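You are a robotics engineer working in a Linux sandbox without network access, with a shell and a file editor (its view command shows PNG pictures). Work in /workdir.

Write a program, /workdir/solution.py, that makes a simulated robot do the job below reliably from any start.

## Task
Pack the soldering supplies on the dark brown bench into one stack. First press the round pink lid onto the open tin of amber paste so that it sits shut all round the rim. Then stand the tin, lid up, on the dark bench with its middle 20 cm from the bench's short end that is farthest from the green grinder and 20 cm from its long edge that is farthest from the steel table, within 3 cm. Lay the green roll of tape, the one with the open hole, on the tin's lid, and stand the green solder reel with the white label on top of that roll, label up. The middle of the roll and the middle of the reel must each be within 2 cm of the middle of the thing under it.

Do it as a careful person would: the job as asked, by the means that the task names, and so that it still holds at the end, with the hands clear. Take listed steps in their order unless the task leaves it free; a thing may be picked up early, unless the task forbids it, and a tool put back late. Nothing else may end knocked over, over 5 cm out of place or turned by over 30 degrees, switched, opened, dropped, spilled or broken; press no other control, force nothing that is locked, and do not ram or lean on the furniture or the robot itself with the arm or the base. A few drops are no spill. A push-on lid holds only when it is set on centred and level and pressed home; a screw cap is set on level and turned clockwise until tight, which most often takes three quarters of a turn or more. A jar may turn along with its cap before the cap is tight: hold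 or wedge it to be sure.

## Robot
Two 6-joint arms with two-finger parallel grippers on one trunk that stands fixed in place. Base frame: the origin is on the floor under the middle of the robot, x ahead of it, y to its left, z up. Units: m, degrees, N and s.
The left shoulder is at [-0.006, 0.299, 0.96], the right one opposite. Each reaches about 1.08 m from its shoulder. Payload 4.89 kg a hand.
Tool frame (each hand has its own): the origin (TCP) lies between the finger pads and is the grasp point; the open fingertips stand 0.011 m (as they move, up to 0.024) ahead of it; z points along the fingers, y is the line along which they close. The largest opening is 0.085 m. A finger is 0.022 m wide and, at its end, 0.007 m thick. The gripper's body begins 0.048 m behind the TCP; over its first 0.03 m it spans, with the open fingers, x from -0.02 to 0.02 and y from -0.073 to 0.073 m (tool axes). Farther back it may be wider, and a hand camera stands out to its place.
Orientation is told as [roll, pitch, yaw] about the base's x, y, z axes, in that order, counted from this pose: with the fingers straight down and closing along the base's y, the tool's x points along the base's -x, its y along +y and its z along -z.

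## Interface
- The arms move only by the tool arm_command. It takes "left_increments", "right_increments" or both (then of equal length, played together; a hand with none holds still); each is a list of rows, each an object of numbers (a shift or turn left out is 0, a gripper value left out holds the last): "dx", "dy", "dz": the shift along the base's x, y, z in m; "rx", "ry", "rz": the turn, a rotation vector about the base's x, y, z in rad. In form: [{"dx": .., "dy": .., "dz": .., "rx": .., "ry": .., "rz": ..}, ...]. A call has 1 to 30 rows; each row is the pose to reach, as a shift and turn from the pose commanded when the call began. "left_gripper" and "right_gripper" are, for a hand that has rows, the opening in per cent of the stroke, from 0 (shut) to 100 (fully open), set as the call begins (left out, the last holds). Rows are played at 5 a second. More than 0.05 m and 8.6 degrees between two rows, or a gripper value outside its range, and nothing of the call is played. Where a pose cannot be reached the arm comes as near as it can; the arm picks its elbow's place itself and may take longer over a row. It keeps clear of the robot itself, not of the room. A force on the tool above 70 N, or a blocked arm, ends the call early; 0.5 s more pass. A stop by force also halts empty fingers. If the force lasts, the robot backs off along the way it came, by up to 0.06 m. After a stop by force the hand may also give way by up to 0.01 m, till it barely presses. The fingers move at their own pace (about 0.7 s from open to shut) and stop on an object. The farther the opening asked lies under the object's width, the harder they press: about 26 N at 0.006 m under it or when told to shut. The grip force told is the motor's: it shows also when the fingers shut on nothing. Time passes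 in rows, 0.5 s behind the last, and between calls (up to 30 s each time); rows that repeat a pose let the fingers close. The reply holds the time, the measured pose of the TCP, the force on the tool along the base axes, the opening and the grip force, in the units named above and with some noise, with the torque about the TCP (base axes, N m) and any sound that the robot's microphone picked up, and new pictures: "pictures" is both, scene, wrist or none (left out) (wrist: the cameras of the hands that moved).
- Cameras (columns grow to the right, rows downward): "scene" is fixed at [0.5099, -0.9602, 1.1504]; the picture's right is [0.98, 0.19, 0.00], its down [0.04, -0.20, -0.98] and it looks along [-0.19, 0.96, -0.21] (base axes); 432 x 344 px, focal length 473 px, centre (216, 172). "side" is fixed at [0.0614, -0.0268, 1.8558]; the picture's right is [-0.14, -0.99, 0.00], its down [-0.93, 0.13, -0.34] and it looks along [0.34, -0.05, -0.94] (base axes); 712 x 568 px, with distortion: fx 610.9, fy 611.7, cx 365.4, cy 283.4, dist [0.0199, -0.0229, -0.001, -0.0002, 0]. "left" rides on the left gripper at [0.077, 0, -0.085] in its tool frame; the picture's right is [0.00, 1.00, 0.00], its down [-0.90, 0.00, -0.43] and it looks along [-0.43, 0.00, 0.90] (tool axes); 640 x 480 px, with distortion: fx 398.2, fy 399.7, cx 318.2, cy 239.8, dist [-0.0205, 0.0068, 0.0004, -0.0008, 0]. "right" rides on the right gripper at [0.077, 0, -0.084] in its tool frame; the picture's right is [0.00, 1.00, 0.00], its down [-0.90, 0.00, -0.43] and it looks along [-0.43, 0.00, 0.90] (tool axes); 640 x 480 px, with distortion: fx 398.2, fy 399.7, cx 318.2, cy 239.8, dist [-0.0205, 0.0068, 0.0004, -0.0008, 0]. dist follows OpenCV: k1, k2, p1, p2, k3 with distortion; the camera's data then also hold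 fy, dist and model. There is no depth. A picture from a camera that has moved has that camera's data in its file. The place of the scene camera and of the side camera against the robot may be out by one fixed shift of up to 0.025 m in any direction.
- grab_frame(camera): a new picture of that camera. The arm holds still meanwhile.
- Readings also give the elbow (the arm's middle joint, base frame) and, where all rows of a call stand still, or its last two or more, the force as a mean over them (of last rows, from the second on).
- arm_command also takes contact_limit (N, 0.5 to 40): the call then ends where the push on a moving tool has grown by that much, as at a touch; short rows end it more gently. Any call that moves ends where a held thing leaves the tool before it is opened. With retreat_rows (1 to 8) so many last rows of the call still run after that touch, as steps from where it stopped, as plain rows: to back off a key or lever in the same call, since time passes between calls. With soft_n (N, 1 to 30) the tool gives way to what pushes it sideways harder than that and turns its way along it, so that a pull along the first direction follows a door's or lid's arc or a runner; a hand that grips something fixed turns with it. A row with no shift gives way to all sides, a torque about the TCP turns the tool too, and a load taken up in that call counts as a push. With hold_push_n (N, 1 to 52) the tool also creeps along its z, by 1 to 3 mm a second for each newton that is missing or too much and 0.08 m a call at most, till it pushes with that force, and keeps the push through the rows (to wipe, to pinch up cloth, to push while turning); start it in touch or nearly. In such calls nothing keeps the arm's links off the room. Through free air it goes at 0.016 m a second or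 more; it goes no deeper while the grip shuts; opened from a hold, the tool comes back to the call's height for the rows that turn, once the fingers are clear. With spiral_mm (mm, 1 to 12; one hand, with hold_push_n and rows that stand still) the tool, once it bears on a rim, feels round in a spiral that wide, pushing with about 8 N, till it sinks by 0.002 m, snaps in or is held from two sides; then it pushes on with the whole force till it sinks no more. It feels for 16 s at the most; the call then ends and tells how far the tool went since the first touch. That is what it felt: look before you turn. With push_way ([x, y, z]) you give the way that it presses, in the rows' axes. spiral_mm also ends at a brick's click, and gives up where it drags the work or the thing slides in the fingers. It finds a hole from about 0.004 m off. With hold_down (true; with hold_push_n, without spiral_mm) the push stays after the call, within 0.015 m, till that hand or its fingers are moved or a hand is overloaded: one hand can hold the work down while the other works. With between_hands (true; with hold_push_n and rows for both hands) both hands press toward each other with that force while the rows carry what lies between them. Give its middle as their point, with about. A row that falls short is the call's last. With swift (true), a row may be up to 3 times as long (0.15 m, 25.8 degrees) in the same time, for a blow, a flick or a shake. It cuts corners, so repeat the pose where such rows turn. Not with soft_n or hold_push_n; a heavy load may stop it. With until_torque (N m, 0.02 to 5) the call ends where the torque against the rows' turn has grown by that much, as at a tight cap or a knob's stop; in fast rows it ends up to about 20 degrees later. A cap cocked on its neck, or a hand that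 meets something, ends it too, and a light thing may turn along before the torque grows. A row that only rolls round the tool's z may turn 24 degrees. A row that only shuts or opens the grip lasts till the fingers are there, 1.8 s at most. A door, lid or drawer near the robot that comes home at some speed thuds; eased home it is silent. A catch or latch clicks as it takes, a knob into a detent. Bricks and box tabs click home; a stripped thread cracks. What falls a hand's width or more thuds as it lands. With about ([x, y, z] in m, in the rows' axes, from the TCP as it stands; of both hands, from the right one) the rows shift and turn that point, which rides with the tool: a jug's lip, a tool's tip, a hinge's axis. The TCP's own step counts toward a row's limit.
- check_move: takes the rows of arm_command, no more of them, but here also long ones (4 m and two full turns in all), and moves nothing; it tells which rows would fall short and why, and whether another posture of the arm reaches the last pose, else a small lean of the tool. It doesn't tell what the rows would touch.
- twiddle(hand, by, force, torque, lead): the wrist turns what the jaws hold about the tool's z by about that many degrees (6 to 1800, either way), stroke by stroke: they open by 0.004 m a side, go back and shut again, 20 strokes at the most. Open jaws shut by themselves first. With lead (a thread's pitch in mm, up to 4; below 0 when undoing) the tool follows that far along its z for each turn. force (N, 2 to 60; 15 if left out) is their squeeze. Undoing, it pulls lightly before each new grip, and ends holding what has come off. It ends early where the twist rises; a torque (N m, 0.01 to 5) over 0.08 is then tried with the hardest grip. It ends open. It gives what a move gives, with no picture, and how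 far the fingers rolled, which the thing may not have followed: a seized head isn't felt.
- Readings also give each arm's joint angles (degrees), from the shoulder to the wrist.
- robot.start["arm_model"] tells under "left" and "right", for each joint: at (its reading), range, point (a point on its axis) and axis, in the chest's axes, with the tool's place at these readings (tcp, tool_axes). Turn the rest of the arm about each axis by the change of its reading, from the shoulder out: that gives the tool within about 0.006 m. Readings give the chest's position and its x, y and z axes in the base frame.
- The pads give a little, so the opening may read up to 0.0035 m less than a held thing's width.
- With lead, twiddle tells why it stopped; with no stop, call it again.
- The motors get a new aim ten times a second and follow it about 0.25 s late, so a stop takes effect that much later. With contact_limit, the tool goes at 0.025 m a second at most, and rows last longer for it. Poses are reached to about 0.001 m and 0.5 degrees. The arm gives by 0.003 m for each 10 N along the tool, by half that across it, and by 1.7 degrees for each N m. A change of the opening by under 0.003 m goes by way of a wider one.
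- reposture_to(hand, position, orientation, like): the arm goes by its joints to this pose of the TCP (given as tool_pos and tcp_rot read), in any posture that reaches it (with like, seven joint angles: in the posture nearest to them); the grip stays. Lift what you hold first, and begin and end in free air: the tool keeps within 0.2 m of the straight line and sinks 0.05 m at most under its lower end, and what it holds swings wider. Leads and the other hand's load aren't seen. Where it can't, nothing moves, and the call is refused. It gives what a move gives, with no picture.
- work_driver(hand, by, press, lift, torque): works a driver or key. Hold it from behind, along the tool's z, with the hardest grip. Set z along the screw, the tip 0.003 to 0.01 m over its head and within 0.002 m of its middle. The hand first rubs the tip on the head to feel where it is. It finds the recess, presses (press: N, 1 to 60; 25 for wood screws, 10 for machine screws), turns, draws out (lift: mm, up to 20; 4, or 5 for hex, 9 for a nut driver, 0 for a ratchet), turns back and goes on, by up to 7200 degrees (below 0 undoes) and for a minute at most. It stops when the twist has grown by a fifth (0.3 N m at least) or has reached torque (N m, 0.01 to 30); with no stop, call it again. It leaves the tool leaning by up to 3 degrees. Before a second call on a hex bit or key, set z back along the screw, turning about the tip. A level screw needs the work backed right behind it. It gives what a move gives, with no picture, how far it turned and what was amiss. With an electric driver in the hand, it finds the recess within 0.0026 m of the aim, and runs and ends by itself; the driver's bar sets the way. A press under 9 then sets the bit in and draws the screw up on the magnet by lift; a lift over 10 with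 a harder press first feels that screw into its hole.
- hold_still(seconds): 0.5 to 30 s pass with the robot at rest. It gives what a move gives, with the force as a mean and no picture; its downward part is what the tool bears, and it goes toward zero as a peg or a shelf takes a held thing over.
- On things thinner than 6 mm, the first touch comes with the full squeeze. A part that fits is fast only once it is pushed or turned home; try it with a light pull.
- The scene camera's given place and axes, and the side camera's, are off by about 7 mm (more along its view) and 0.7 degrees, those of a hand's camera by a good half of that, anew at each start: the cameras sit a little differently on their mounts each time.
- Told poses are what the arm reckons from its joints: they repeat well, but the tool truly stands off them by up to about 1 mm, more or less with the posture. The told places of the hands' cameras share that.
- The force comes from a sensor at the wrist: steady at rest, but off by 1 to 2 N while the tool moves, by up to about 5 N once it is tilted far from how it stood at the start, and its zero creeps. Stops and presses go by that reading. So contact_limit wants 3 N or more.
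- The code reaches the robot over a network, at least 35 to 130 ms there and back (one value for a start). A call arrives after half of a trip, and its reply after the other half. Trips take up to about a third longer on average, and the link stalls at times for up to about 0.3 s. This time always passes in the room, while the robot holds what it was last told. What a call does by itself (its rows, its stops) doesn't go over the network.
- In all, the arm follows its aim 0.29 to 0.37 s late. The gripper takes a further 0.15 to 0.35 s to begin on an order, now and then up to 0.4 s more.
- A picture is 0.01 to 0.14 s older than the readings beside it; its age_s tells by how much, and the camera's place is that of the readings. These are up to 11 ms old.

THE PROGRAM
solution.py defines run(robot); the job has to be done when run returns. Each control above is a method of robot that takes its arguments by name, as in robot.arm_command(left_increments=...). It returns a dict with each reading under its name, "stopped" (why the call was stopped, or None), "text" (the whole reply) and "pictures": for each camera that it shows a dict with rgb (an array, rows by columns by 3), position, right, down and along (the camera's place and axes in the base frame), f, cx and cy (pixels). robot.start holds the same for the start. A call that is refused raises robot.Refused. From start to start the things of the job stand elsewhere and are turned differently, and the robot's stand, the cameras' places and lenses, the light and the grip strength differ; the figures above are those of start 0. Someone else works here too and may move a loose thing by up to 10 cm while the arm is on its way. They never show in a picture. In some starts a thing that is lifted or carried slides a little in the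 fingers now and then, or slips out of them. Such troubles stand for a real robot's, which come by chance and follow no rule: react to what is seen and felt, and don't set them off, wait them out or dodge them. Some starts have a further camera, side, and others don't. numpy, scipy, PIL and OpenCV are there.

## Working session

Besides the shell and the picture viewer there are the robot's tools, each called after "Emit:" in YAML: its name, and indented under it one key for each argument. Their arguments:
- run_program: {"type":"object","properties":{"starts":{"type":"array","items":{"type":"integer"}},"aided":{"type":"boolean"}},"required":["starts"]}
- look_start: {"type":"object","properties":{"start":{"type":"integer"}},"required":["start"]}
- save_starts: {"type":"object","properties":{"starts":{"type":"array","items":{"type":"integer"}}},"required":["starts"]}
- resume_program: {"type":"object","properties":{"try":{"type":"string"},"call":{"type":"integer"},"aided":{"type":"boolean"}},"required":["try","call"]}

Start 0 reads:
time: 0.0
left_tool_pos: [0.4726, 0.0408, 1.1104]
left_tcp_rot: [0.0, 0.0, 0.0]
left_force: [0.0, 0.0, 0.0]
left_moment: [0.0, 0.0, 0.0]
left_grip_width: 0.0851
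left_finger_force: 0.1
left_joint angles: [28.8, 7.2, 0.0, 87.1, 94.3, 90.0, 28.8]
left_elbow: [0.1029, 0.3879, 1.3819]
right_tool_pos: [0.6212, -0.4392, 1.1488]
right_tcp_rot: [0.0, 0.0, -0.1]
right_force: [0.0, 0.0, 0.0]
right_moment: [0.0, 0.0, 0.0]
right_grip_width: 0.0851
right_finger_force: 0.0
right_joint angles: [-15.8, 7.2, 0.0, 81.4, 88.6, 90.0, -15.7]
right_elbow: [0.113, -0.4283, 1.382]
chest position: [-0.0, 0.0001, 0.96]
chest axes: [[1.0, 0.0, 0.0], [0.0, 1.0, 0.0], [0.0, 0.0, 1.0]]
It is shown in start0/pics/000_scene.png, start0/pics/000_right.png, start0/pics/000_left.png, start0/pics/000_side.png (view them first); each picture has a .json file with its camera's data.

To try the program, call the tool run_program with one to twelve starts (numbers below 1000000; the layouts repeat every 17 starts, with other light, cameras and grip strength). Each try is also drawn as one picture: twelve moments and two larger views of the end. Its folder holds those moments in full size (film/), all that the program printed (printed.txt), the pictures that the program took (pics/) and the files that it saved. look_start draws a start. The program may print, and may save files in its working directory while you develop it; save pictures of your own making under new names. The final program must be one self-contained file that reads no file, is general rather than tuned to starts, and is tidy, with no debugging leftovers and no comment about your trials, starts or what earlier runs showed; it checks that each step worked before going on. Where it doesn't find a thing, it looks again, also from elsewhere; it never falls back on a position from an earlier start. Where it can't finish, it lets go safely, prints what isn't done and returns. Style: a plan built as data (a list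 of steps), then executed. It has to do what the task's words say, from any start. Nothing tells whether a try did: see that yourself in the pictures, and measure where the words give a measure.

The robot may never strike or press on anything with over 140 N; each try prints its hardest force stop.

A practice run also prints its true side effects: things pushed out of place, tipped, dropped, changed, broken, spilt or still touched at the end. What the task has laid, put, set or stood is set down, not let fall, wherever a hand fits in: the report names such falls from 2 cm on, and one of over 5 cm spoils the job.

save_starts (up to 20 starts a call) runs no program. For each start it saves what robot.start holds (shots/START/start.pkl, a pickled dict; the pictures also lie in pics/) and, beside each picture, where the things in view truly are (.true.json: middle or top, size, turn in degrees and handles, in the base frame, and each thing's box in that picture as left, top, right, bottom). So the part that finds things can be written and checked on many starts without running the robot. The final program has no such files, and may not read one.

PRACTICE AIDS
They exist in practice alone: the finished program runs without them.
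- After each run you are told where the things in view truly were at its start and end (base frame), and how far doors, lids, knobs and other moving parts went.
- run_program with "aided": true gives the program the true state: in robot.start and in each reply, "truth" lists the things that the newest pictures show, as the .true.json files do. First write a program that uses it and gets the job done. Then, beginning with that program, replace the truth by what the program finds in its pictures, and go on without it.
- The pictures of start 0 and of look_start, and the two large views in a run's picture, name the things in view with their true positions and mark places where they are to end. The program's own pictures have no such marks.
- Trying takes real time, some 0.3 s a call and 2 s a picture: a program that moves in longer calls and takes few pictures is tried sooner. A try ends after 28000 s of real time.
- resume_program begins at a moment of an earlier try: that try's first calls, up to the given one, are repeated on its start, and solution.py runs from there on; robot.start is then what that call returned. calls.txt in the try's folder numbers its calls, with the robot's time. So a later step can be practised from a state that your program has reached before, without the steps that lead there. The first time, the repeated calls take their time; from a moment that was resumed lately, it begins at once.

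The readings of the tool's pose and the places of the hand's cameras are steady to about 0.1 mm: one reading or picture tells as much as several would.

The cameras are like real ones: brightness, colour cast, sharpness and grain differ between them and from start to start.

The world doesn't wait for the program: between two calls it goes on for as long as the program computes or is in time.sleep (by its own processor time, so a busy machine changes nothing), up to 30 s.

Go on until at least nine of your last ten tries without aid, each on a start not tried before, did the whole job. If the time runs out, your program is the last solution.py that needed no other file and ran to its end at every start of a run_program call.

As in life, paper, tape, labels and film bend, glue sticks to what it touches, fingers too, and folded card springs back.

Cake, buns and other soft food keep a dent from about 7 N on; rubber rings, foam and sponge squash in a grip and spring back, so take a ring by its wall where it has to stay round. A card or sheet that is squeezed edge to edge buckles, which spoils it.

```bash
cd /workdir; ls -laR . | head -60; cat start0/pics/*.json; nproc; free -g; python3 -c "import cv2, numpy, scipy; print(cv2.__version__, numpy.__version__, scipy.__version__)"; python3 --version
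```

```text
.:
total 16
drwxr-xr-x  4 agent agent 4096 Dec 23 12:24 .
drwxr-xr-x 22 root  root  4096 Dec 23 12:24 ..
drwxr-xr-x  2 agent agent 4096 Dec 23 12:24 pics
drwxr-xr-x  3 agent agent 4096 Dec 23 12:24 start0

./pics:
total 8
drwxr-xr-x 2 agent agent 4096 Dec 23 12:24 .
drwxr-xr-x 4 agent agent 4096 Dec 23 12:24 ..

./start0:
total 12
drwxr-xr-x 3 agent agent 4096 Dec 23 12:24 .
drwxr-xr-x 4 agent agent 4096 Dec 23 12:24 ..
drwxr-xr-x 2 agent agent 4096 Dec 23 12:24 pics

./start0/pics:
total 1568
drwxr-xr-x 2 agent agent   4096 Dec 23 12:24 .
drwxr-xr-x 3 agent agent   4096 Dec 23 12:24 ..
-rw-r--r-- 1 agent agent    273 Jan  1  1970 000_left.json
-rw-r--r-- 1 agent agent 428987 Jan  1  1970 000_left.png
-rw-r--r-- 1 agent agent    275 Jan  1  1970 000_right.json
-rw-r--r-- 1 agent agent 421001 Jan  1  1970 000_right.png
-rw-r--r-- 1 agent agent    198 Jan  1  1970 000_scene.json
-rw-r--r-- 1 agent agent 252958 Jan  1  1970 000_scene.png
-rw-r--r-- 1 agent agent    279 Jan  1  1970 000_side.json
-rw-r--r-- 1 agent agent 475017 Jan  1  1970 000_side.png
{"position": [0.3964, 0.0406, 1.1948], "right": [0.0008, 1.0, 0.0005], "down": [0.9031, -0.001, 0.4294], "along": [0.4294, 0.0001, -0.9031], "f": 398.2, "cx": 318.2, "cy": 239.8, "fy": 399.7, "dist": [-0.0205, 0.0068, 0.0004, -0.0008, 0], "model": "radial", "age_s": 0.022}{"position": [0.5449, -0.4399, 1.2337], "right": [0.0019, 1.0, 0.0005], "down": [0.9032, -0.0019, 0.4293], "along": [0.4293, -0.0003, -0.9032], "f": 398.2, "cx": 318.2, "cy": 239.8, "fy": 399.7, "dist": [-0.0205, 0.0068, 0.0004, -0.0008, 0], "model": "radial", "age_s": 0.04}{"position": [0.5099, -0.9602, 1.1504], "right": [0.9819, 0.1896, 0.0], "down": [0.0391, -0.2027, -0.9784], "along": [-0.1855, 0.9607, -0.2065], "f": 472.6, "cx": 216.0, "cy":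 172.0, "age_s": 0.088}{"position": [0.0614, -0.0268, 1.8558], "right": [-0.1396, -0.9902, 0.0], "down": [-0.9309, 0.1313, -0.3408], "along": [0.3374, -0.0476, -0.9402], "f": 610.9, "cx": 365.4, "cy": 283.4, "fy": 611.7, "dist": [0.0199, -0.0229, -0.001, -0.0002, 0], "model": "radial", "age_s": 0.108}2
               total        used        free      shared  buff/cache   available
Mem:               3           0           3           0           0           3
Swap:              0           0           0
4.12.0 2.3.5 1.16.1
Python 3.13.15
```

View /workdir/start0/pics/000_scene.png

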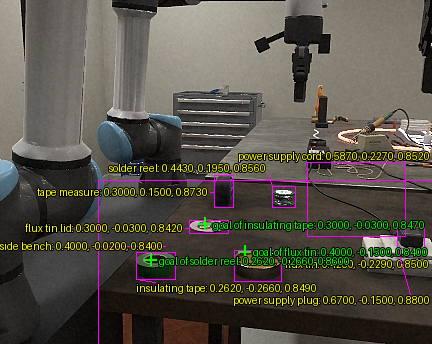

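View /workdir/start0/pics/000_side.png

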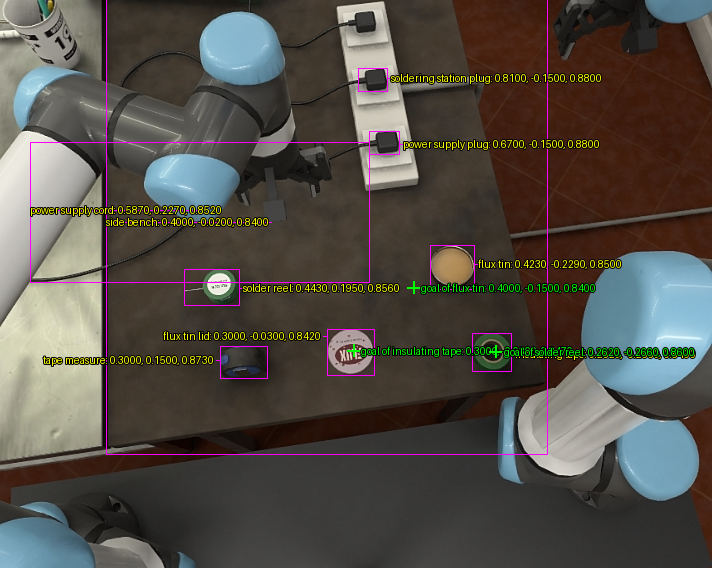

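View /workdir/start0/pics/000_left.png

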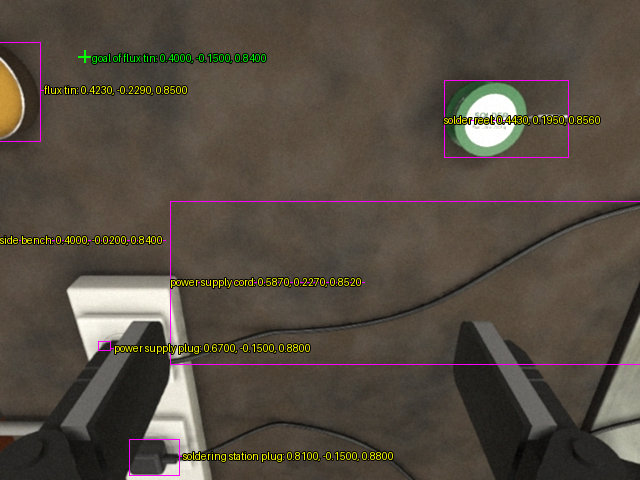

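View /workdir/start0/pics/000_right.png

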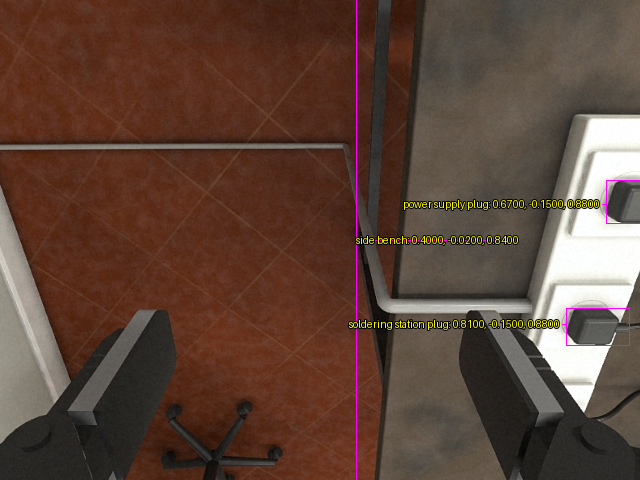

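Emit:
save_starts:
  starts: [0,1,2,3,4,5,6,7,8,9,10,11,12,13,14,15,16]

```text
shots/0: start.pkl, pics/000_scene.true.json, pics/000_right.true.json, pics/000_left.true.json, pics/000_side.true.json
shots/1: start.pkl, pics/000_scene.true.json, pics/000_right.true.json, pics/000_left.true.json, pics/000_side.true.json
shots/2: start.pkl, pics/000_scene.true.json, pics/000_right.true.json, pics/000_left.true.json, pics/000_side.true.json
shots/3: start.pkl, pics/000_scene.true.json, pics/000_right.true.json, pics/000_left.true.json, pics/000_side.true.json
shots/4: start.pkl, pics/000_scene.true.json, pics/000_right.true.json, pics/000_left.true.json, pics/000_side.true.json
shots/5: start.pkl, pics/000_scene.true.json, pics/000_right.true.json, pics/000_left.true.json, pics/000_side.true.json
shots/6: start.pkl, pics/000_scene.true.json, pics/000_right.true.json, pics/000_left.true.json, pics/000_side.true.json
shots/7: start.pkl, pics/000_scene.true.json, pics/000_right.true.json, pics/000_left.true.json, pics/000_side.true.json
shots/8: start.pkl, pics/000_scene.true.json, pics/000_right.true.json, pics/000_left.true.json, pics/000_side.true.json
shots/9: start.pkl, pics/000_scene.true.json, pics/000_right.true.json, pics/000_left.true.json, pics/000_side.true.json
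shots/10: start.pkl, pics/000_scene.true.json, pics/000_right.true.json, pics/000_left.true.json, pics/000_side.true.json
shots/11: start.pkl, pics/000_scene.true.json, pics/000_right.true.json, pics/000_left.true.json, pics/000_side.true.json
shots/12: start.pkl, pics/000_scene.true.json, pics/000_right.true.json, pics/000_left.true.json, pics/000_side.true.json
shots/13: start.pkl, pics/000_scene.true.json, pics/000_right.true.json, pics/000_left.true.json, pics/000_side.true.json
shots/14: start.pkl, pics/000_scene.true.json, pics/000_right.true.json, pics/000_left.true.json, pics/000_side.true.json
shots/15: start.pkl, pics/000_scene.true.json, pics/000_right.true.json, pics/000_left.true.json, pics/000_side.true.json
shots/16: start.pkl, pics/000_scene.true.json, pics/000_right.true.json, pics/000_left.true.json, pics/000_side.true.json
```

```bash
cd /workdir; ls -R shots/0; cat shots/0/pics/000_side.true.json; echo; cat shots/0/pics/000_scene.true.json; echo; python3 -c "
import pickle
d=pickle.load(open('shots/0/start.pkl','rb'))
for k,v in d.items():
    if k=='pictures':
        for c,p in v.items(): print(c,{a:(b if a!='rgb' else b.shape) for a,b in p.items()})
    else: print(k,repr(v))
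"
```

```text
shots/0:
pics
start.pkl

shots/0/pics:
000_left.json
000_left.png
000_left.true.json
000_right.json
000_right.png
000_right.true.json
000_scene.json
000_scene.png
000_scene.true.json
000_side.json
000_side.png
000_side.true.json
{"time_s": 0.0, "things": [{"name": "flux tin", "centre": [0.423, -0.229, 0.85], "size": [0.076, 0.076, 0.02], "yaw": 147.0, "tilt": 0, "foot_top_z": [0.84, 0.86], "box": [430, 245, 474, 289]}, {"name": "side bench", "top": [0.4, -0.02, 0.84], "size": [0.5, 0.32], "yaw": 90.0, "box": [106, -13, 547, 454]}, {"name": "insulating tape", "centre": [0.262, -0.266, 0.849], "size": [0.062, 0.062, 0.019], "yaw": 57.0, "tilt": 0, "foot_top_z": [0.84, 0.859], "box": [472, 333, 511, 371]}, {"name": "flux tin lid", "centre": [0.3, -0.03, 0.842], "size": [0.08, 0.08, 0.004], "yaw": 90.0, "tilt": 0, "foot_top_z": [0.84, 0.844], "box": [327, 329, 374, 375]}, {"name": "solder reel", "centre": [0.443, 0.195, 0.856], "size": [0.088, 0.056, 0.032], "yaw": 90.0, "tilt": 0, "foot_top_z": [0.84, 0.872], "box": [184, 269, 239, 305]}, {"name": "tape measure", "centre": [0.3, 0.15, 0.873], "size": [0.072, 0.032, 0.067], "yaw": 90.0, "tilt": 1, "foot_top_z": [0.84, 0.907], "box": [220, 346, 267, 378]}, {"name": "power supply cord", "centre": [0.587, 0.227, 0.852], "corners": [[0.51, 0.578, 0.87], [0.67, -0.118, 0.891], [0.67, -0.118, 0.891], [0.51, 0.578, 0.87]], "top_z": 0.891, "box": [30, 142, 369, 282]}, {"name": "power supply plug", "centre": [0.67, -0.15, 0.88], "size": [0.036, 0.04, 0.043], "yaw": -180.0, "tilt": 0, "foot_top_z": [0.858, 0.901], "box": [369, 131, 399, 154]}, {"name": "soldering station plug", "centre": [0.81, -0.15, 0.88], "size": [0.036, 0.04, 0.043], "yaw": 180.0, "tilt": 0, "foot_top_z": [0.858, 0.901], "box": [358, 68, 387, 91]}]}
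{"time_s": 0.0, "things": [{"name": "flux tin", "centre": [0.423, -0.229, 0.85], "size": [0.076, 0.076, 0.02], "yaw": 147.0, "tilt": 0, "foot_top_z": [0.84, 0.86], "box": [234, 250, 281, 281]}, {"name": "side bench", "top": [0.4, -0.02, 0.84], "size": [0.5, 0.32], "yaw": 90.0, "box": [98, 180, 432, 344]}, {"name": "insulating tape", "centre": [0.262, -0.266, 0.849], "size": [0.062, 0.062, 0.019], "yaw": 57.0, "tilt": 0, "foot_top_z": [0.84, 0.859], "box": [136, 252, 175, 279]}, {"name": "flux tin lid", "centre": [0.3, -0.03, 0.842], "size": [0.08, 0.08, 0.004], "yaw": 90.0, "tilt": 0, "foot_top_z": [0.84, 0.844], "box": [189, 220, 228, 233]}, {"name": "solder reel", "centre": [0.443, 0.195, 0.856], "size": [0.088, 0.056, 0.032], "yaw": 90.0, "tilt": 0, "foot_top_z": [0.84, 0.872], "box": [272, 186, 295, 207]}, {"name": "tape measure", "centre": [0.3, 0.15, 0.873], "size": [0.072, 0.032, 0.067], "yaw": 90.0, "tilt": 1, "foot_top_z": [0.84, 0.907], "box": [214, 175, 233, 207]}, {"name": "power supply cord", "centre": [0.587, 0.227, 0.852], "corners": [[0.51, 0.578, 0.87], [0.67, -0.118, 0.891], [0.67, -0.118, 0.891], [0.51, 0.578, 0.87]], "top_z": 0.891, "box": [307, 162, 405, 236]}, {"name": "power supply plug", "centre": [0.67, -0.15, 0.88], "size": [0.036, 0.04, 0.043], "yaw": -180.0, "tilt": 0, "foot_top_z": [0.858, 0.901], "box": [397, 227, 424, 248]}, {"name": "soldering station plug", "centre": [0.81, -0.15, 0.88], "size": [0.036, 0.04, 0.043], "yaw": 180.0, "tilt": 0, "foot_top_z": [0.858, 0.901]}]}
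stopped None
text 'time: 0.0\nleft_tool_pos: [0.4726, 0.0408, 1.1104]\nleft_tcp_rot: [0.0, 0.0, 0.0]\nleft_force: [0.0, 0.0, 0.0]\nleft_moment: [0.0, 0.0, 0.0]\nleft_grip_width: 0.0851\nleft_finger_force: 0.1\nleft_joint angles: [28.8, 7.2, 0.0, 87.1, 94.3, 90.0, 28.8]\nleft_elbow: [0.1029, 0.3879, 1.3819]\nright_tool_pos: [0.6212, -0.4392, 1.1488]\nright_tcp_rot: [0.0, 0.0, -0.1]\nright_force: [0.0, 0.0, 0.0]\nright_moment: [0.0, 0.0, 0.0]\nright_grip_width: 0.0851\nright_finger_force: 0.0\nright_joint angles: [-15.8, 7.2, 0.0, 81.4, 88.6, 90.0, -15.7]\nright_elbow: [0.113, -0.4283, 1.382]\nchest position: [-0.0, 0.0001, 0.96]\nchest axes: [[1.0, 0.0, 0.0], [0.0, 1.0, 0.0], [0.0, 0.0, 1.0]]'
time 0.0
left_tool_pos [0.4726, 0.0408, 1.1104]
left_tcp_rot [0.0, 0.0, 0.0]
left_force [0.0, 0.0, 0.0]
left_moment [0.0, 0.0, 0.0]
left_grip_width 0.0851
left_finger_force 0.1
left_joint angles [28.8, 7.2, 0.0, 87.1, 94.3, 90.0, 28.8]
left_elbow [0.1029, 0.3879, 1.3819]
right_tool_pos [0.6212, -0.4392, 1.1488]
right_tcp_rot [0.0, 0.0, -0.1]
right_force [0.0, 0.0, 0.0]
right_moment [0.0, 0.0, 0.0]
right_grip_width 0.0851
right_finger_force 0.0
right_joint angles [-15.8, 7.2, 0.0, 81.4, 88.6, 90.0, -15.7]
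right_elbow [0.113, -0.4283, 1.382]
chest position [-0.0, 0.0001, 0.96]
chest axes [[1.0, 0.0, 0.0], [0.0, 1.0, 0.0], [0.0, 0.0, 1.0]]
scene {'position': array([ 0.5099, -0.9602,  1.1504]), 'right': array([0.9819, 0.1896, 0.    ]), 'down': array([ 0.0391, -0.2027, -0.9784]), 'along': array([-0.1855,  0.9607, -0.2065]), 'f': 472.6, 'cx': 216.0, 'cy': 172.0, 'age_s': 0.088, 'rgb': (344, 432, 3)}
right {'position': array([ 0.5449, -0.4399,  1.2337]), 'right': array([1.9e-03, 1.0e+00, 5.0e-04]), 'down': array([ 0.9032, -0.0019,  0.4293]), 'along': array([ 4.293e-01, -3.000e-04, -9.032e-01]), 'f': 398.2, 'cx': 318.2, 'cy': 239.8, 'fy': 399.7, 'dist': array([-0.0205,  0.0068,  0.0004, -0.0008,  0.    ]), 'model': 'radial', 'age_s': 0.04, 'rgb': (480, 640, 3)}
left {'position': array([0.3964, 0.0406, 1.1948]), 'right': array([8.e-04, 1.e+00, 5.e-04]), 'down': array([ 0.9031, -0.001 ,  0.4294]), 'along': array([ 4.294e-01,  1.000e-04, -9.031e-01]), 'f': 398.2, 'cx': 318.2, 'cy': 239.8, 'fy': 399.7, 'dist': array([-0.0205,  0.0068,  0.0004, -0.0008,  0.    ]), 'model': 'radial', 'age_s': 0.022, 'rgb': (480, 640, 3)}
side {'position': array([ 0.0614, -0.0268,  1.8558]), 'right': array([-0.1396, -0.9902,  0.    ]), 'down': array([-0.9309,  0.1313, -0.3408]), 'along': array([ 0.3374, -0.0476, -0.9402]), 'f': 610.9, 'cx': 365.4, 'cy': 283.4, 'fy': 611.7, 'dist': array([ 0.0199, -0.0229, -0.001 , -0.0002,  0.    ]), 'model': 'radial', 'age_s': 0.108, 'rgb': (568, 712, 3)}
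arm_model {'left': {'at': [28.76, 7.21, 0.0, 87.06, 94.25, 90.01, 28.77], 'range': [[-170.0, 170.0], [-95.0, 112.0], [0.0, 0.0], [2.0, 164.0], [-66.0, 273.0], [-170.0, 170.0], [-175.0, 175.0]], 'point': [[0.06, 0.42, 0.0], [-0.0064, 0.299, 0.0], [-0.0064, 0.299, 0.0], [0.1034, 0.3882, 0.4216], [0.4461, 0.2001, 0.3925], [0.385, 0.0888, 0.3925], [0.4726, 0.0407, 0.2924]], 'axis': [[0.0, 0.0, -1.0], [0.4811, 0.8767, 0.0], [0.0, 0.0, 0.0], [0.4811, 0.8767, 0.0], [-0.4811, -0.8767, 0.0], [0.8767, -0.4811, -0.0002], [0.0001, -0.0003, 1.0]], 'slides': [False, False, False, False, False, False, False], 'tcp': [0.4726, 0.0407, 0.1504], 'tool_axes': [[-1.0, -0.0002, 0.0001], [-0.0002, 1.0, 0.0003], [-0.0001, 0.0003, -1.0]]}, 'right': {'at': [-15.77, 7.24, 0.0, 81.41, 88.65, 89.98, -15.71], 'range': [[-170.0, 170.0], [-95.0, 112.0], [0.0, 0.0], [2.0, 164.0], [-66.0, 273.0], [-170.0, 170.0], [-175.0, 175.0]], 'point': [[0.06, -0.42, 0.0], [0.0975, -0.2872, 0.0], [0.0975, -0.2872, 0.0], [0.1135, -0.4278, 0.4216], [0.4906, -0.5343, 0.4308], [0.5251, -0.4121, 0.4308], [0.6214, -0.4392, 0.3308]], 'axis': [[0.0, 0.0, 1.0], [0.2717, 0.9624, 0.0], [0.0, 0.0, 0.0], [0.2717, 0.9624, 0.0], [-0.2717, -0.9624, 0.0], [-0.9624, 0.2717, 0.0001], [-0.0001, 0.0003, -1.0]], 'slides': [False, False, False, False, False, False, False], 'tcp': [0.6214, -0.4392, 0.1887], 'tool_axes': [[-1.0, 0.001, 0.0001], [0.001, 1.0, 0.0003], [-0.0001, 0.0003, -1.0]]}}
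```

```bash
cd /workdir; cat > summ.py <<'E'
import pickle, json, glob, sys, numpy as np, os
for s in [int(a) for a in sys.argv[1:]] or range(17):
    d=pickle.load(open(f'shots/{s}/start.pkl','rb'))
    T={}
    for f in glob.glob(f'shots/{s}/pics/*.true.json'):
        for t in json.load(open(f))['things']: T[t['name']]=t
    print('==',s,list(d['pictures']),'L',d['left_tool_pos'],d['left_tcp_rot'],'R',d['right_tool_pos'],d['right_tcp_rot'],'chest',d['chest position'], 'scene', d['pictures']['scene']['position'])
    for n,t in sorted(T.items()):
        if 'cord' in n or 'plug' in n: continue
        print('   ',n,t.get('centre',t.get('top')),t.get('size'),t.get('yaw'),t.get('tilt'),t.get('foot_top_z'))
E
python3 summ.py
```

```text
== 0 ['scene', 'right', 'left', 'side'] L [0.4726, 0.0408, 1.1104] [0.0, 0.0, 0.0] R [0.6212, -0.4392, 1.1488] [0.0, 0.0, -0.1] chest [-0.0, 0.0001, 0.96] scene [ 0.5099 -0.9602  1.1504]
    flux tin [0.423, -0.229, 0.85] [0.076, 0.076, 0.02] 147.0 0 [0.84, 0.86]
    flux tin lid [0.3, -0.03, 0.842] [0.08, 0.08, 0.004] 90.0 0 [0.84, 0.844]
    insulating tape [0.262, -0.266, 0.849] [0.062, 0.062, 0.019] 57.0 0 [0.84, 0.859]
    side bench [0.4, -0.02, 0.84] [0.5, 0.32] 90.0 None None
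    solder reel [0.443, 0.195, 0.856] [0.088, 0.056, 0.032] 90.0 0 [0.84, 0.872]
    tape measure [0.3, 0.15, 0.873] [0.072, 0.032, 0.067] 90.0 1 [0.84, 0.907]
== 1 ['scene', 'right', 'left', 'side'] L [0.5601, -0.0183, 1.0829] [0.0, 0.0, 0.0] R [0.472, -0.5004, 1.0639] [0.0, -0.1, 0.1] chest [0.0001, -0.0001, 0.96] scene [ 1.083  -0.2745  1.207 ]
    flux tin [0.509, -0.321, 0.85] [0.076, 0.076, 0.02] 73.0 0 [0.84, 0.86]
    flux tin lid [0.3, -0.105, 0.842] [0.08, 0.08, 0.004] 90.0 0 [0.84, 0.844]
    insulating tape [0.382, -0.323, 0.849] [0.062, 0.062, 0.019] 175.0 0 [0.84, 0.859]
    side bench [0.4, -0.07, 0.84] [0.5, 0.32] 90.0 None None
    solder reel [0.468, 0.129, 0.856] [0.088, 0.056, 0.032] 90.0 0 [0.84, 0.872]
    tape measure [0.3, 0.075, 0.873] [0.072, 0.032, 0.067] 90.0 1 [0.84, 0.907]
== 2 ['scene', 'right', 'left', 'side'] L [0.6196, 0.1513, 1.0856] [0.0, 0.0, 0.0] R [0.5029, -0.2473, 1.1284] [0.0, 0.0, 0.0] chest [0.0001, -0.0, 0.96] scene [0.219  0.7439 1.2192]
    flux tin [0.568, -0.196, 0.85] [0.076, 0.076, 0.02] -144.0 0 [0.84, 0.86]
    flux tin lid [0.35, 0.037, 0.842] [0.08, 0.08, 0.004] 90.0 0 [0.84, 0.844]
    insulating tape [0.349, -0.071, 0.849] [0.062, 0.062, 0.019] 166.0 0 [0.84, 0.859]
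    side bench [0.45, -0.02, 0.84] [0.5, 0.32] 90.0 None None
    solder reel [0.426, 0.092, 0.856] [0.088, 0.056, 0.032] 90.0 0 [0.84, 0.872]
    tape measure [0.35, 0.217, 0.873] [0.072, 0.032, 0.067] 90.0 1 [0.84, 0.907]
== 3 ['scene', 'right', 'left', 'side'] L [0.542, 0.31, 1.144] [0.0, -0.1, 0.0] R [0.6516, -0.2791, 1.0521] [0.0, 0.0, 0.0] chest [0.0001, 0.0001, 0.9602] scene [0.2951 0.8297 1.2665]
    flux tin [0.399, 0.019, 0.85] [0.076, 0.076, 0.02] 96.0 0 [0.84, 0.86]
    flux tin lid [0.3, 0.087, 0.842] [0.08, 0.08, 0.004] 90.0 0 [0.84, 0.844]
    insulating tape [0.255, -0.031, 0.849] [0.062, 0.062, 0.019] -14.0 0 [0.84, 0.859]
    side bench [0.4, -0.02, 0.84] [0.5, 0.32] 90.0 None None
    solder reel [0.448, 0.208, 0.856] [0.088, 0.056, 0.032] 90.0 0 [0.84, 0.872]
    tape measure [0.3, 0.267, 0.873] [0.072, 0.032, 0.067] 90.0 1 [0.84, 0.907]
== 4 ['scene', 'right', 'left', 'side'] L [0.6271, 0.2095, 1.05] [0.0, 0.0, 0.0] R [0.4853, -0.2811, 1.1298] [0.0, 0.0, 0.0] chest [0.0001, -0.0001, 0.96] scene [0.2671 0.7814 1.1565]
    flux tin [0.38, -0.049, 0.85] [0.076, 0.076, 0.02] 113.0 0 [0.84, 0.86]
    flux tin lid [0.3, 0.095, 0.842] [0.08, 0.08, 0.004] 90.0 0 [0.84, 0.844]
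    insulating tape [0.238, -0.185, 0.849] [0.062, 0.062, 0.019] 157.0 0 [0.84, 0.859]
    side bench [0.4, -0.02, 0.84] [0.5, 0.32] 90.0 None None
    solder reel [0.231, 0.196, 0.856] [0.088, 0.056, 0.032] 90.0 0 [0.84, 0.872]
    tape measure [0.3, 0.275, 0.873] [0.072, 0.032, 0.067] 90.0 1 [0.84, 0.907]
== 5 ['scene', 'right', 'left', 'side'] L [0.5891, 0.2479, 1.1576] [0.0, 0.0, 0.0] R [0.5261, -0.1924, 1.1283] [0.1, 0.0, 0.0] chest [0.0001, 0.0001, 0.9601] scene [ 0.2215 -0.8271  1.1512]
    cap of the green capped pen [0.962, 0.427, 1.0] [0.011, 0.011, 0.045] 11.0 9 [0.978, 1.023]
    flux tin [0.435, 0.061, 0.85] [0.076, 0.076, 0.02] 172.0 0 [0.84, 0.86]
    flux tin lid [0.264, 0.13, 0.842] [0.08, 0.08, 0.004] 90.0 0 [0.84, 0.844]
    insulating tape [0.322, -0.048, 0.849] [0.062, 0.062, 0.019] 77.0 0 [0.84, 0.859]
    side bench [0.4, -0.02, 0.84] [0.5, 0.32] 90.0 None None
    solder reel [0.332, 0.08, 0.856] [0.088, 0.056, 0.032] 90.0 0 [0.84, 0.872]
    tape measure [0.264, 0.31, 0.873] [0.072, 0.032, 0.067] 90.0 1 [0.84, 0.907]
== 6 ['scene', 'right', 'left', 'side'] L [0.4731, 0.0316, 1.142] [-0.2, 0.2, 0.3] R [0.4484, -0.4048, 1.1267] [-0.1, 0.0, 0.1] chest [0.0001, 0.0001, 0.9599] scene [0.1405 0.6075 1.2102]
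    flux tin [0.551, -0.248, 0.85] [0.076, 0.076, 0.02] 1.0 0 [0.84, 0.86]
    flux tin lid [0.35, -0.091, 0.842] [0.08, 0.08, 0.004] 90.0 0 [0.84, 0.844]
    insulating tape [0.356, -0.276, 0.849] [0.062, 0.062, 0.019] 14.0 0 [0.84, 0.859]
    side bench [0.45, -0.07, 0.84] [0.5, 0.32] 90.0 None None
    solder reel [0.494, 0.071, 0.856] [0.088, 0.056, 0.032] 90.0 0 [0.84, 0.872]
    tape measure [0.35, 0.089, 0.873] [0.072, 0.032, 0.067] 90.0 1 [0.84, 0.907]
== 7 ['scene', 'right', 'left', 'side'] L [0.5563, 0.0714, 1.0656] [-0.2, -0.1, 0.1] R [0.5139, -0.4369, 1.054] [0.0, 0.1, 0.1] chest [0.0001, -0.0001, 0.96] scene [1.0733 0.0592 1.2264]
    flux tin [0.442, -0.14, 0.85] [0.076, 0.076, 0.02] 46.0 0 [0.84, 0.86]
    flux tin lid [0.3, 0.012, 0.842] [0.08, 0.08, 0.004] 90.0 0 [0.84, 0.844]
    insulating tape [0.453, -0.261, 0.849] [0.062, 0.062, 0.019] 145.0 0 [0.84, 0.859]
    side bench [0.4, -0.02, 0.84] [0.5, 0.32] 90.0 None None
    solder reel [0.307, -0.084, 0.856] [0.088, 0.056, 0.032] 90.0 0 [0.84, 0.872]
    tape measure [0.3, 0.192, 0.873] [0.072, 0.032, 0.067] 90.0 1 [0.84, 0.907]
== 8 ['scene', 'right', 'left', 'side'] L [0.4697, 0.0655, 1.1401] [0.0, 0.0, 0.0] R [0.6017, -0.5225, 1.0561] [0.0, 0.0, 0.0] chest [0.0, -0.0, 0.96] scene [1.1155 0.0957 1.2432]
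    flux tin [0.391, -0.144, 0.85] [0.076, 0.076, 0.02] 9.0 0 [0.84, 0.86]
    flux tin lid [0.3, -0.071, 0.842] [0.08, 0.08, 0.004] 90.0 0 [0.84, 0.844]
    insulating tape [0.292, -0.22, 0.849] [0.062, 0.062, 0.019] -31.0 0 [0.84, 0.859]
    side bench [0.4, -0.07, 0.84] [0.5, 0.32] 90.0 None None
    solder reel [0.448, 0.031, 0.856] [0.088, 0.056, 0.032] 90.0 0 [0.84, 0.872]
    tape measure [0.3, 0.109, 0.873] [0.072, 0.032, 0.067] 90.0 1 [0.84, 0.907]
== 9 ['scene', 'right', 'left', 'side'] L [0.6045, 0.0884, 1.0529] [0.0, 0.0, 0.0] R [0.5634, -0.3329, 1.0814] [0.0, 0.0, 0.0] chest [-0.0, 0.0001, 0.96] scene [0.2629 0.7507 1.2246]
    flux tin [0.266, -0.118, 0.85] [0.076, 0.076, 0.02] 62.0 0 [0.84, 0.86]
    flux tin lid [0.3, -0.004, 0.842] [0.08, 0.08, 0.004] 90.0 0 [0.84, 0.844]
    insulating tape [0.473, -0.261, 0.849] [0.062, 0.062, 0.019] 141.0 0 [0.84, 0.859]
    side bench [0.4, -0.02, 0.84] [0.5, 0.32] 90.0 None None
    solder reel [0.368, 0.222, 0.856] [0.088, 0.056, 0.032] 90.0 0 [0.84, 0.872]
    tape measure [0.3, 0.176, 0.873] [0.072, 0.032, 0.067] 90.0 1 [0.84, 0.907]
== 10 ['scene', 'right', 'left', 'side'] L [0.5855, 0.3352, 1.0717] [0.0, 0.0, 0.0] R [0.5354, -0.1666, 1.1221] [0.0, -0.1, 0.0] chest [-0.0001, 0.0001, 0.96] scene [ 0.5909 -0.6773  1.2564]
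    flux tin [0.343, 0.027, 0.85] [0.076, 0.076, 0.02] 34.0 0 [0.84, 0.86]
    flux tin lid [0.3, 0.146, 0.842] [0.08, 0.08, 0.004] 90.0 0 [0.84, 0.844]
    insulating tape [0.337, -0.204, 0.849] [0.062, 0.062, 0.019] 173.0 0 [0.84, 0.859]
    side bench [0.4, 0.03, 0.84] [0.5, 0.32] 90.0 None None
    solder reel [0.374, 0.289, 0.856] [0.088, 0.056, 0.032] 90.0 0 [0.84, 0.872]
    tape measure [0.3, 0.326, 0.873] [0.072, 0.032, 0.067] 90.0 1 [0.84, 0.907]
== 11 ['scene', 'right', 'left', 'side'] L [0.4692, 0.0692, 1.1394] [0.0, 0.0, 0.0] R [0.5376, -0.5058, 1.1353] [-0.1, -0.1, 0.2] chest [0.0001, 0.0001, 0.96] scene [1.0769 0.0467 1.2698]
    flux tin [0.402, -0.325, 0.85] [0.076, 0.076, 0.02] -38.0 0 [0.84, 0.86]
    flux tin lid [0.3, -0.006, 0.842] [0.08, 0.08, 0.004] 90.0 0 [0.84, 0.844]
    insulating tape [0.24, -0.167, 0.849] [0.062, 0.062, 0.019] -88.0 0 [0.84, 0.859]
    side bench [0.4, -0.07, 0.84] [0.5, 0.32] 90.0 None None
    solder reel [0.464, 0.091, 0.856] [0.088, 0.056, 0.032] 90.0 0 [0.84, 0.872]
    tape measure [0.3, 0.174, 0.873] [0.072, 0.032, 0.067] 90.0 1 [0.84, 0.907]
== 12 ['scene', 'right', 'left', 'side'] L [0.5837, 0.1135, 1.1083] [0.0, 0.0, 0.1] R [0.4951, -0.4354, 1.1465] [0.0, 0.0, 0.0] chest [0.0001, 0.0002, 0.9601] scene [0.1031 0.6445 1.263 ]
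    flux tin [0.429, -0.154, 0.85] [0.076, 0.076, 0.02] 166.0 0 [0.84, 0.86]
    flux tin lid [0.3, -0.025, 0.842] [0.08, 0.08, 0.004] 90.0 0 [0.84, 0.844]
    insulating tape [0.42, -0.279, 0.849] [0.062, 0.062, 0.019] -101.0 0 [0.84, 0.859]
    side bench [0.4, -0.02, 0.84] [0.5, 0.32] 90.0 None None
    solder reel [0.422, 0.172, 0.856] [0.088, 0.056, 0.032] 90.0 0 [0.84, 0.872]
    tape measure [0.3, 0.155, 0.873] [0.072, 0.032, 0.067] 90.0 1 [0.84, 0.907]
== 13 ['scene', 'right', 'left', 'side'] L [0.5416, 0.1437, 1.0861] [0.0, 0.0, 0.0] R [0.5951, -0.315, 1.0714] [-0.1, 0.0, 0.1] chest [0.0, 0.0, 0.9601] scene [ 0.5275 -0.7734  1.2225]
    flux tin [0.434, -0.172, 0.85] [0.076, 0.076, 0.02] 95.0 0 [0.84, 0.86]
    flux tin lid [0.35, 0.015, 0.842] [0.08, 0.08, 0.004] 90.0 0 [0.84, 0.844]
    insulating tape [0.544, -0.175, 0.849] [0.062, 0.062, 0.019] -115.0 0 [0.84, 0.859]
    side bench [0.45, 0.03, 0.84] [0.5, 0.32] 90.0 None None
    solder reel [0.436, 0.165, 0.856] [0.088, 0.056, 0.032] 90.0 0 [0.84, 0.872]
    tape measure [0.35, 0.195, 0.873] [0.072, 0.032, 0.067] 90.0 1 [0.84, 0.907]
== 14 ['scene', 'right', 'left', 'side'] L [0.5368, 0.163, 1.0555] [-0.1, 0.0, 0.2] R [0.5761, -0.2158, 1.1368] [0.0, 0.0, 0.0] chest [0.0001, 0.0002, 0.9599] scene [1.2022 0.2919 1.3067]
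    flux tin [0.646, -0.071, 0.85] [0.076, 0.076, 0.02] 17.0 0 [0.84, 0.86]
    flux tin lid [0.5, 0.044, 0.842] [0.08, 0.08, 0.004] 90.0 0 [0.84, 0.844]
    insulating tape [0.512, -0.172, 0.849] [0.062, 0.062, 0.019] -137.0 0 [0.84, 0.859]
    side bench [0.6, 0.08, 0.84] [0.5, 0.32] 90.0 None None
    solder reel [0.638, 0.183, 0.856] [0.088, 0.056, 0.032] 90.0 0 [0.84, 0.872]
    tape measure [0.5, 0.224, 0.873] [0.072, 0.032, 0.067] 90.0 1 [0.84, 0.907]
== 15 ['scene', 'right', 'left', 'side'] L [0.6322, 0.24, 1.0505] [0.0, -0.1, -0.1] R [0.5158, -0.2189, 1.1409] [-0.1, 0.0, 0.3] chest [0.0003, -0.0001, 0.9599] scene [ 0.1164 -0.7058  1.2832]
    cap of the green capped pen [1.012, 0.477, 1.0] [0.011, 0.011, 0.045] 11.0 9 [0.978, 1.023]
    flux tin [0.459, 0.031, 0.85] [0.076, 0.076, 0.02] 168.0 0 [0.84, 0.86]
    flux tin lid [0.3, 0.18, 0.842] [0.08, 0.08, 0.004] 90.0 0 [0.84, 0.844]
    insulating tape [0.304, -0.143, 0.849] [0.062, 0.062, 0.019] 42.0 0 [0.84, 0.859]
    side bench [0.45, 0.03, 0.84] [0.5, 0.32] 90.0 None None
    solder reel [0.385, 0.148, 0.856] [0.088, 0.056, 0.032] 90.0 0 [0.84, 0.872]
    tape measure [0.3, 0.36, 0.873] [0.072, 0.032, 0.067] 90.0 1 [0.84, 0.907]
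== 16 ['scene', 'right', 'left', 'side'] L [0.5137, 0.2243, 1.0763] [0.0, 0.0, 0.1] R [0.6116, -0.1689, 1.1074] [0.0, 0.0, 0.0] chest [-0.0001, 0.0, 0.9599] scene [0.3514 0.7374 1.2455]
    flux tin [0.294, -0.139, 0.85] [0.076, 0.076, 0.02] 167.0 0 [0.84, 0.86]
    flux tin lid [0.3, 0.164, 0.842] [0.08, 0.08, 0.004] 90.0 0 [0.84, 0.844]
    insulating tape [0.453, 0.052, 0.849] [0.062, 0.062, 0.019] -99.0 0 [0.84, 0.859]
    side bench [0.4, -0.02, 0.84] [0.5, 0.32] 90.0 None None
    solder reel [0.404, 0.166, 0.856] [0.088, 0.056, 0.032] 90.0 0 [0.84, 0.872]
    tape measure [0.3, 0.344, 0.873] [0.072, 0.032, 0.067] 90.0 1 [0.84, 0.907]
```

```bash
cd /workdir; mkdir -p v; cat > mont.py <<'E'
import cv2, numpy as np, sys
def mont(files, cols, w, out, labels=None):
    ims=[]
    for i,f in enumerate(files):
        im=cv2.imread(f) if isinstance(f,str) else f
        im=cv2.resize(im,(w,int(round(im.shape[0]*w/im.shape[1]))),interpolation=cv2.INTER_AREA)
        cv2.putText(im,str(labels[i] if labels else i),(4,16),0,0.55,(0,255,255),2)
        ims.append(im)
    h=max(i.shape[0] for i in ims)
    ims=[np.pad(i,((0,h-i.shape[0]),(0,0),(0,0))) for i in ims]
    while len(ims)%cols: ims.append(np.zeros_like(ims[0]))
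    cv2.imwrite(out,np.vstack([np.hstack(ims[r:r+cols]) for r in range(0,len(ims),cols)]))
if __name__=='__main__':
    mont([f'shots/{s}/pics/000_side.png' for s in range(9)],3,600,'v/side_a.png',list(range(9)))
    mont([f'shots/{s}/pics/000_side.png' for s in range(9,17)],3,600,'v/side_b.png',list(range(9,17)))
    mont([f'shots/{s}/pics/000_scene.png' for s in range(17)],5,380,'v/scene.png')
E
python3 mont.py
```

```text
(no output)
```

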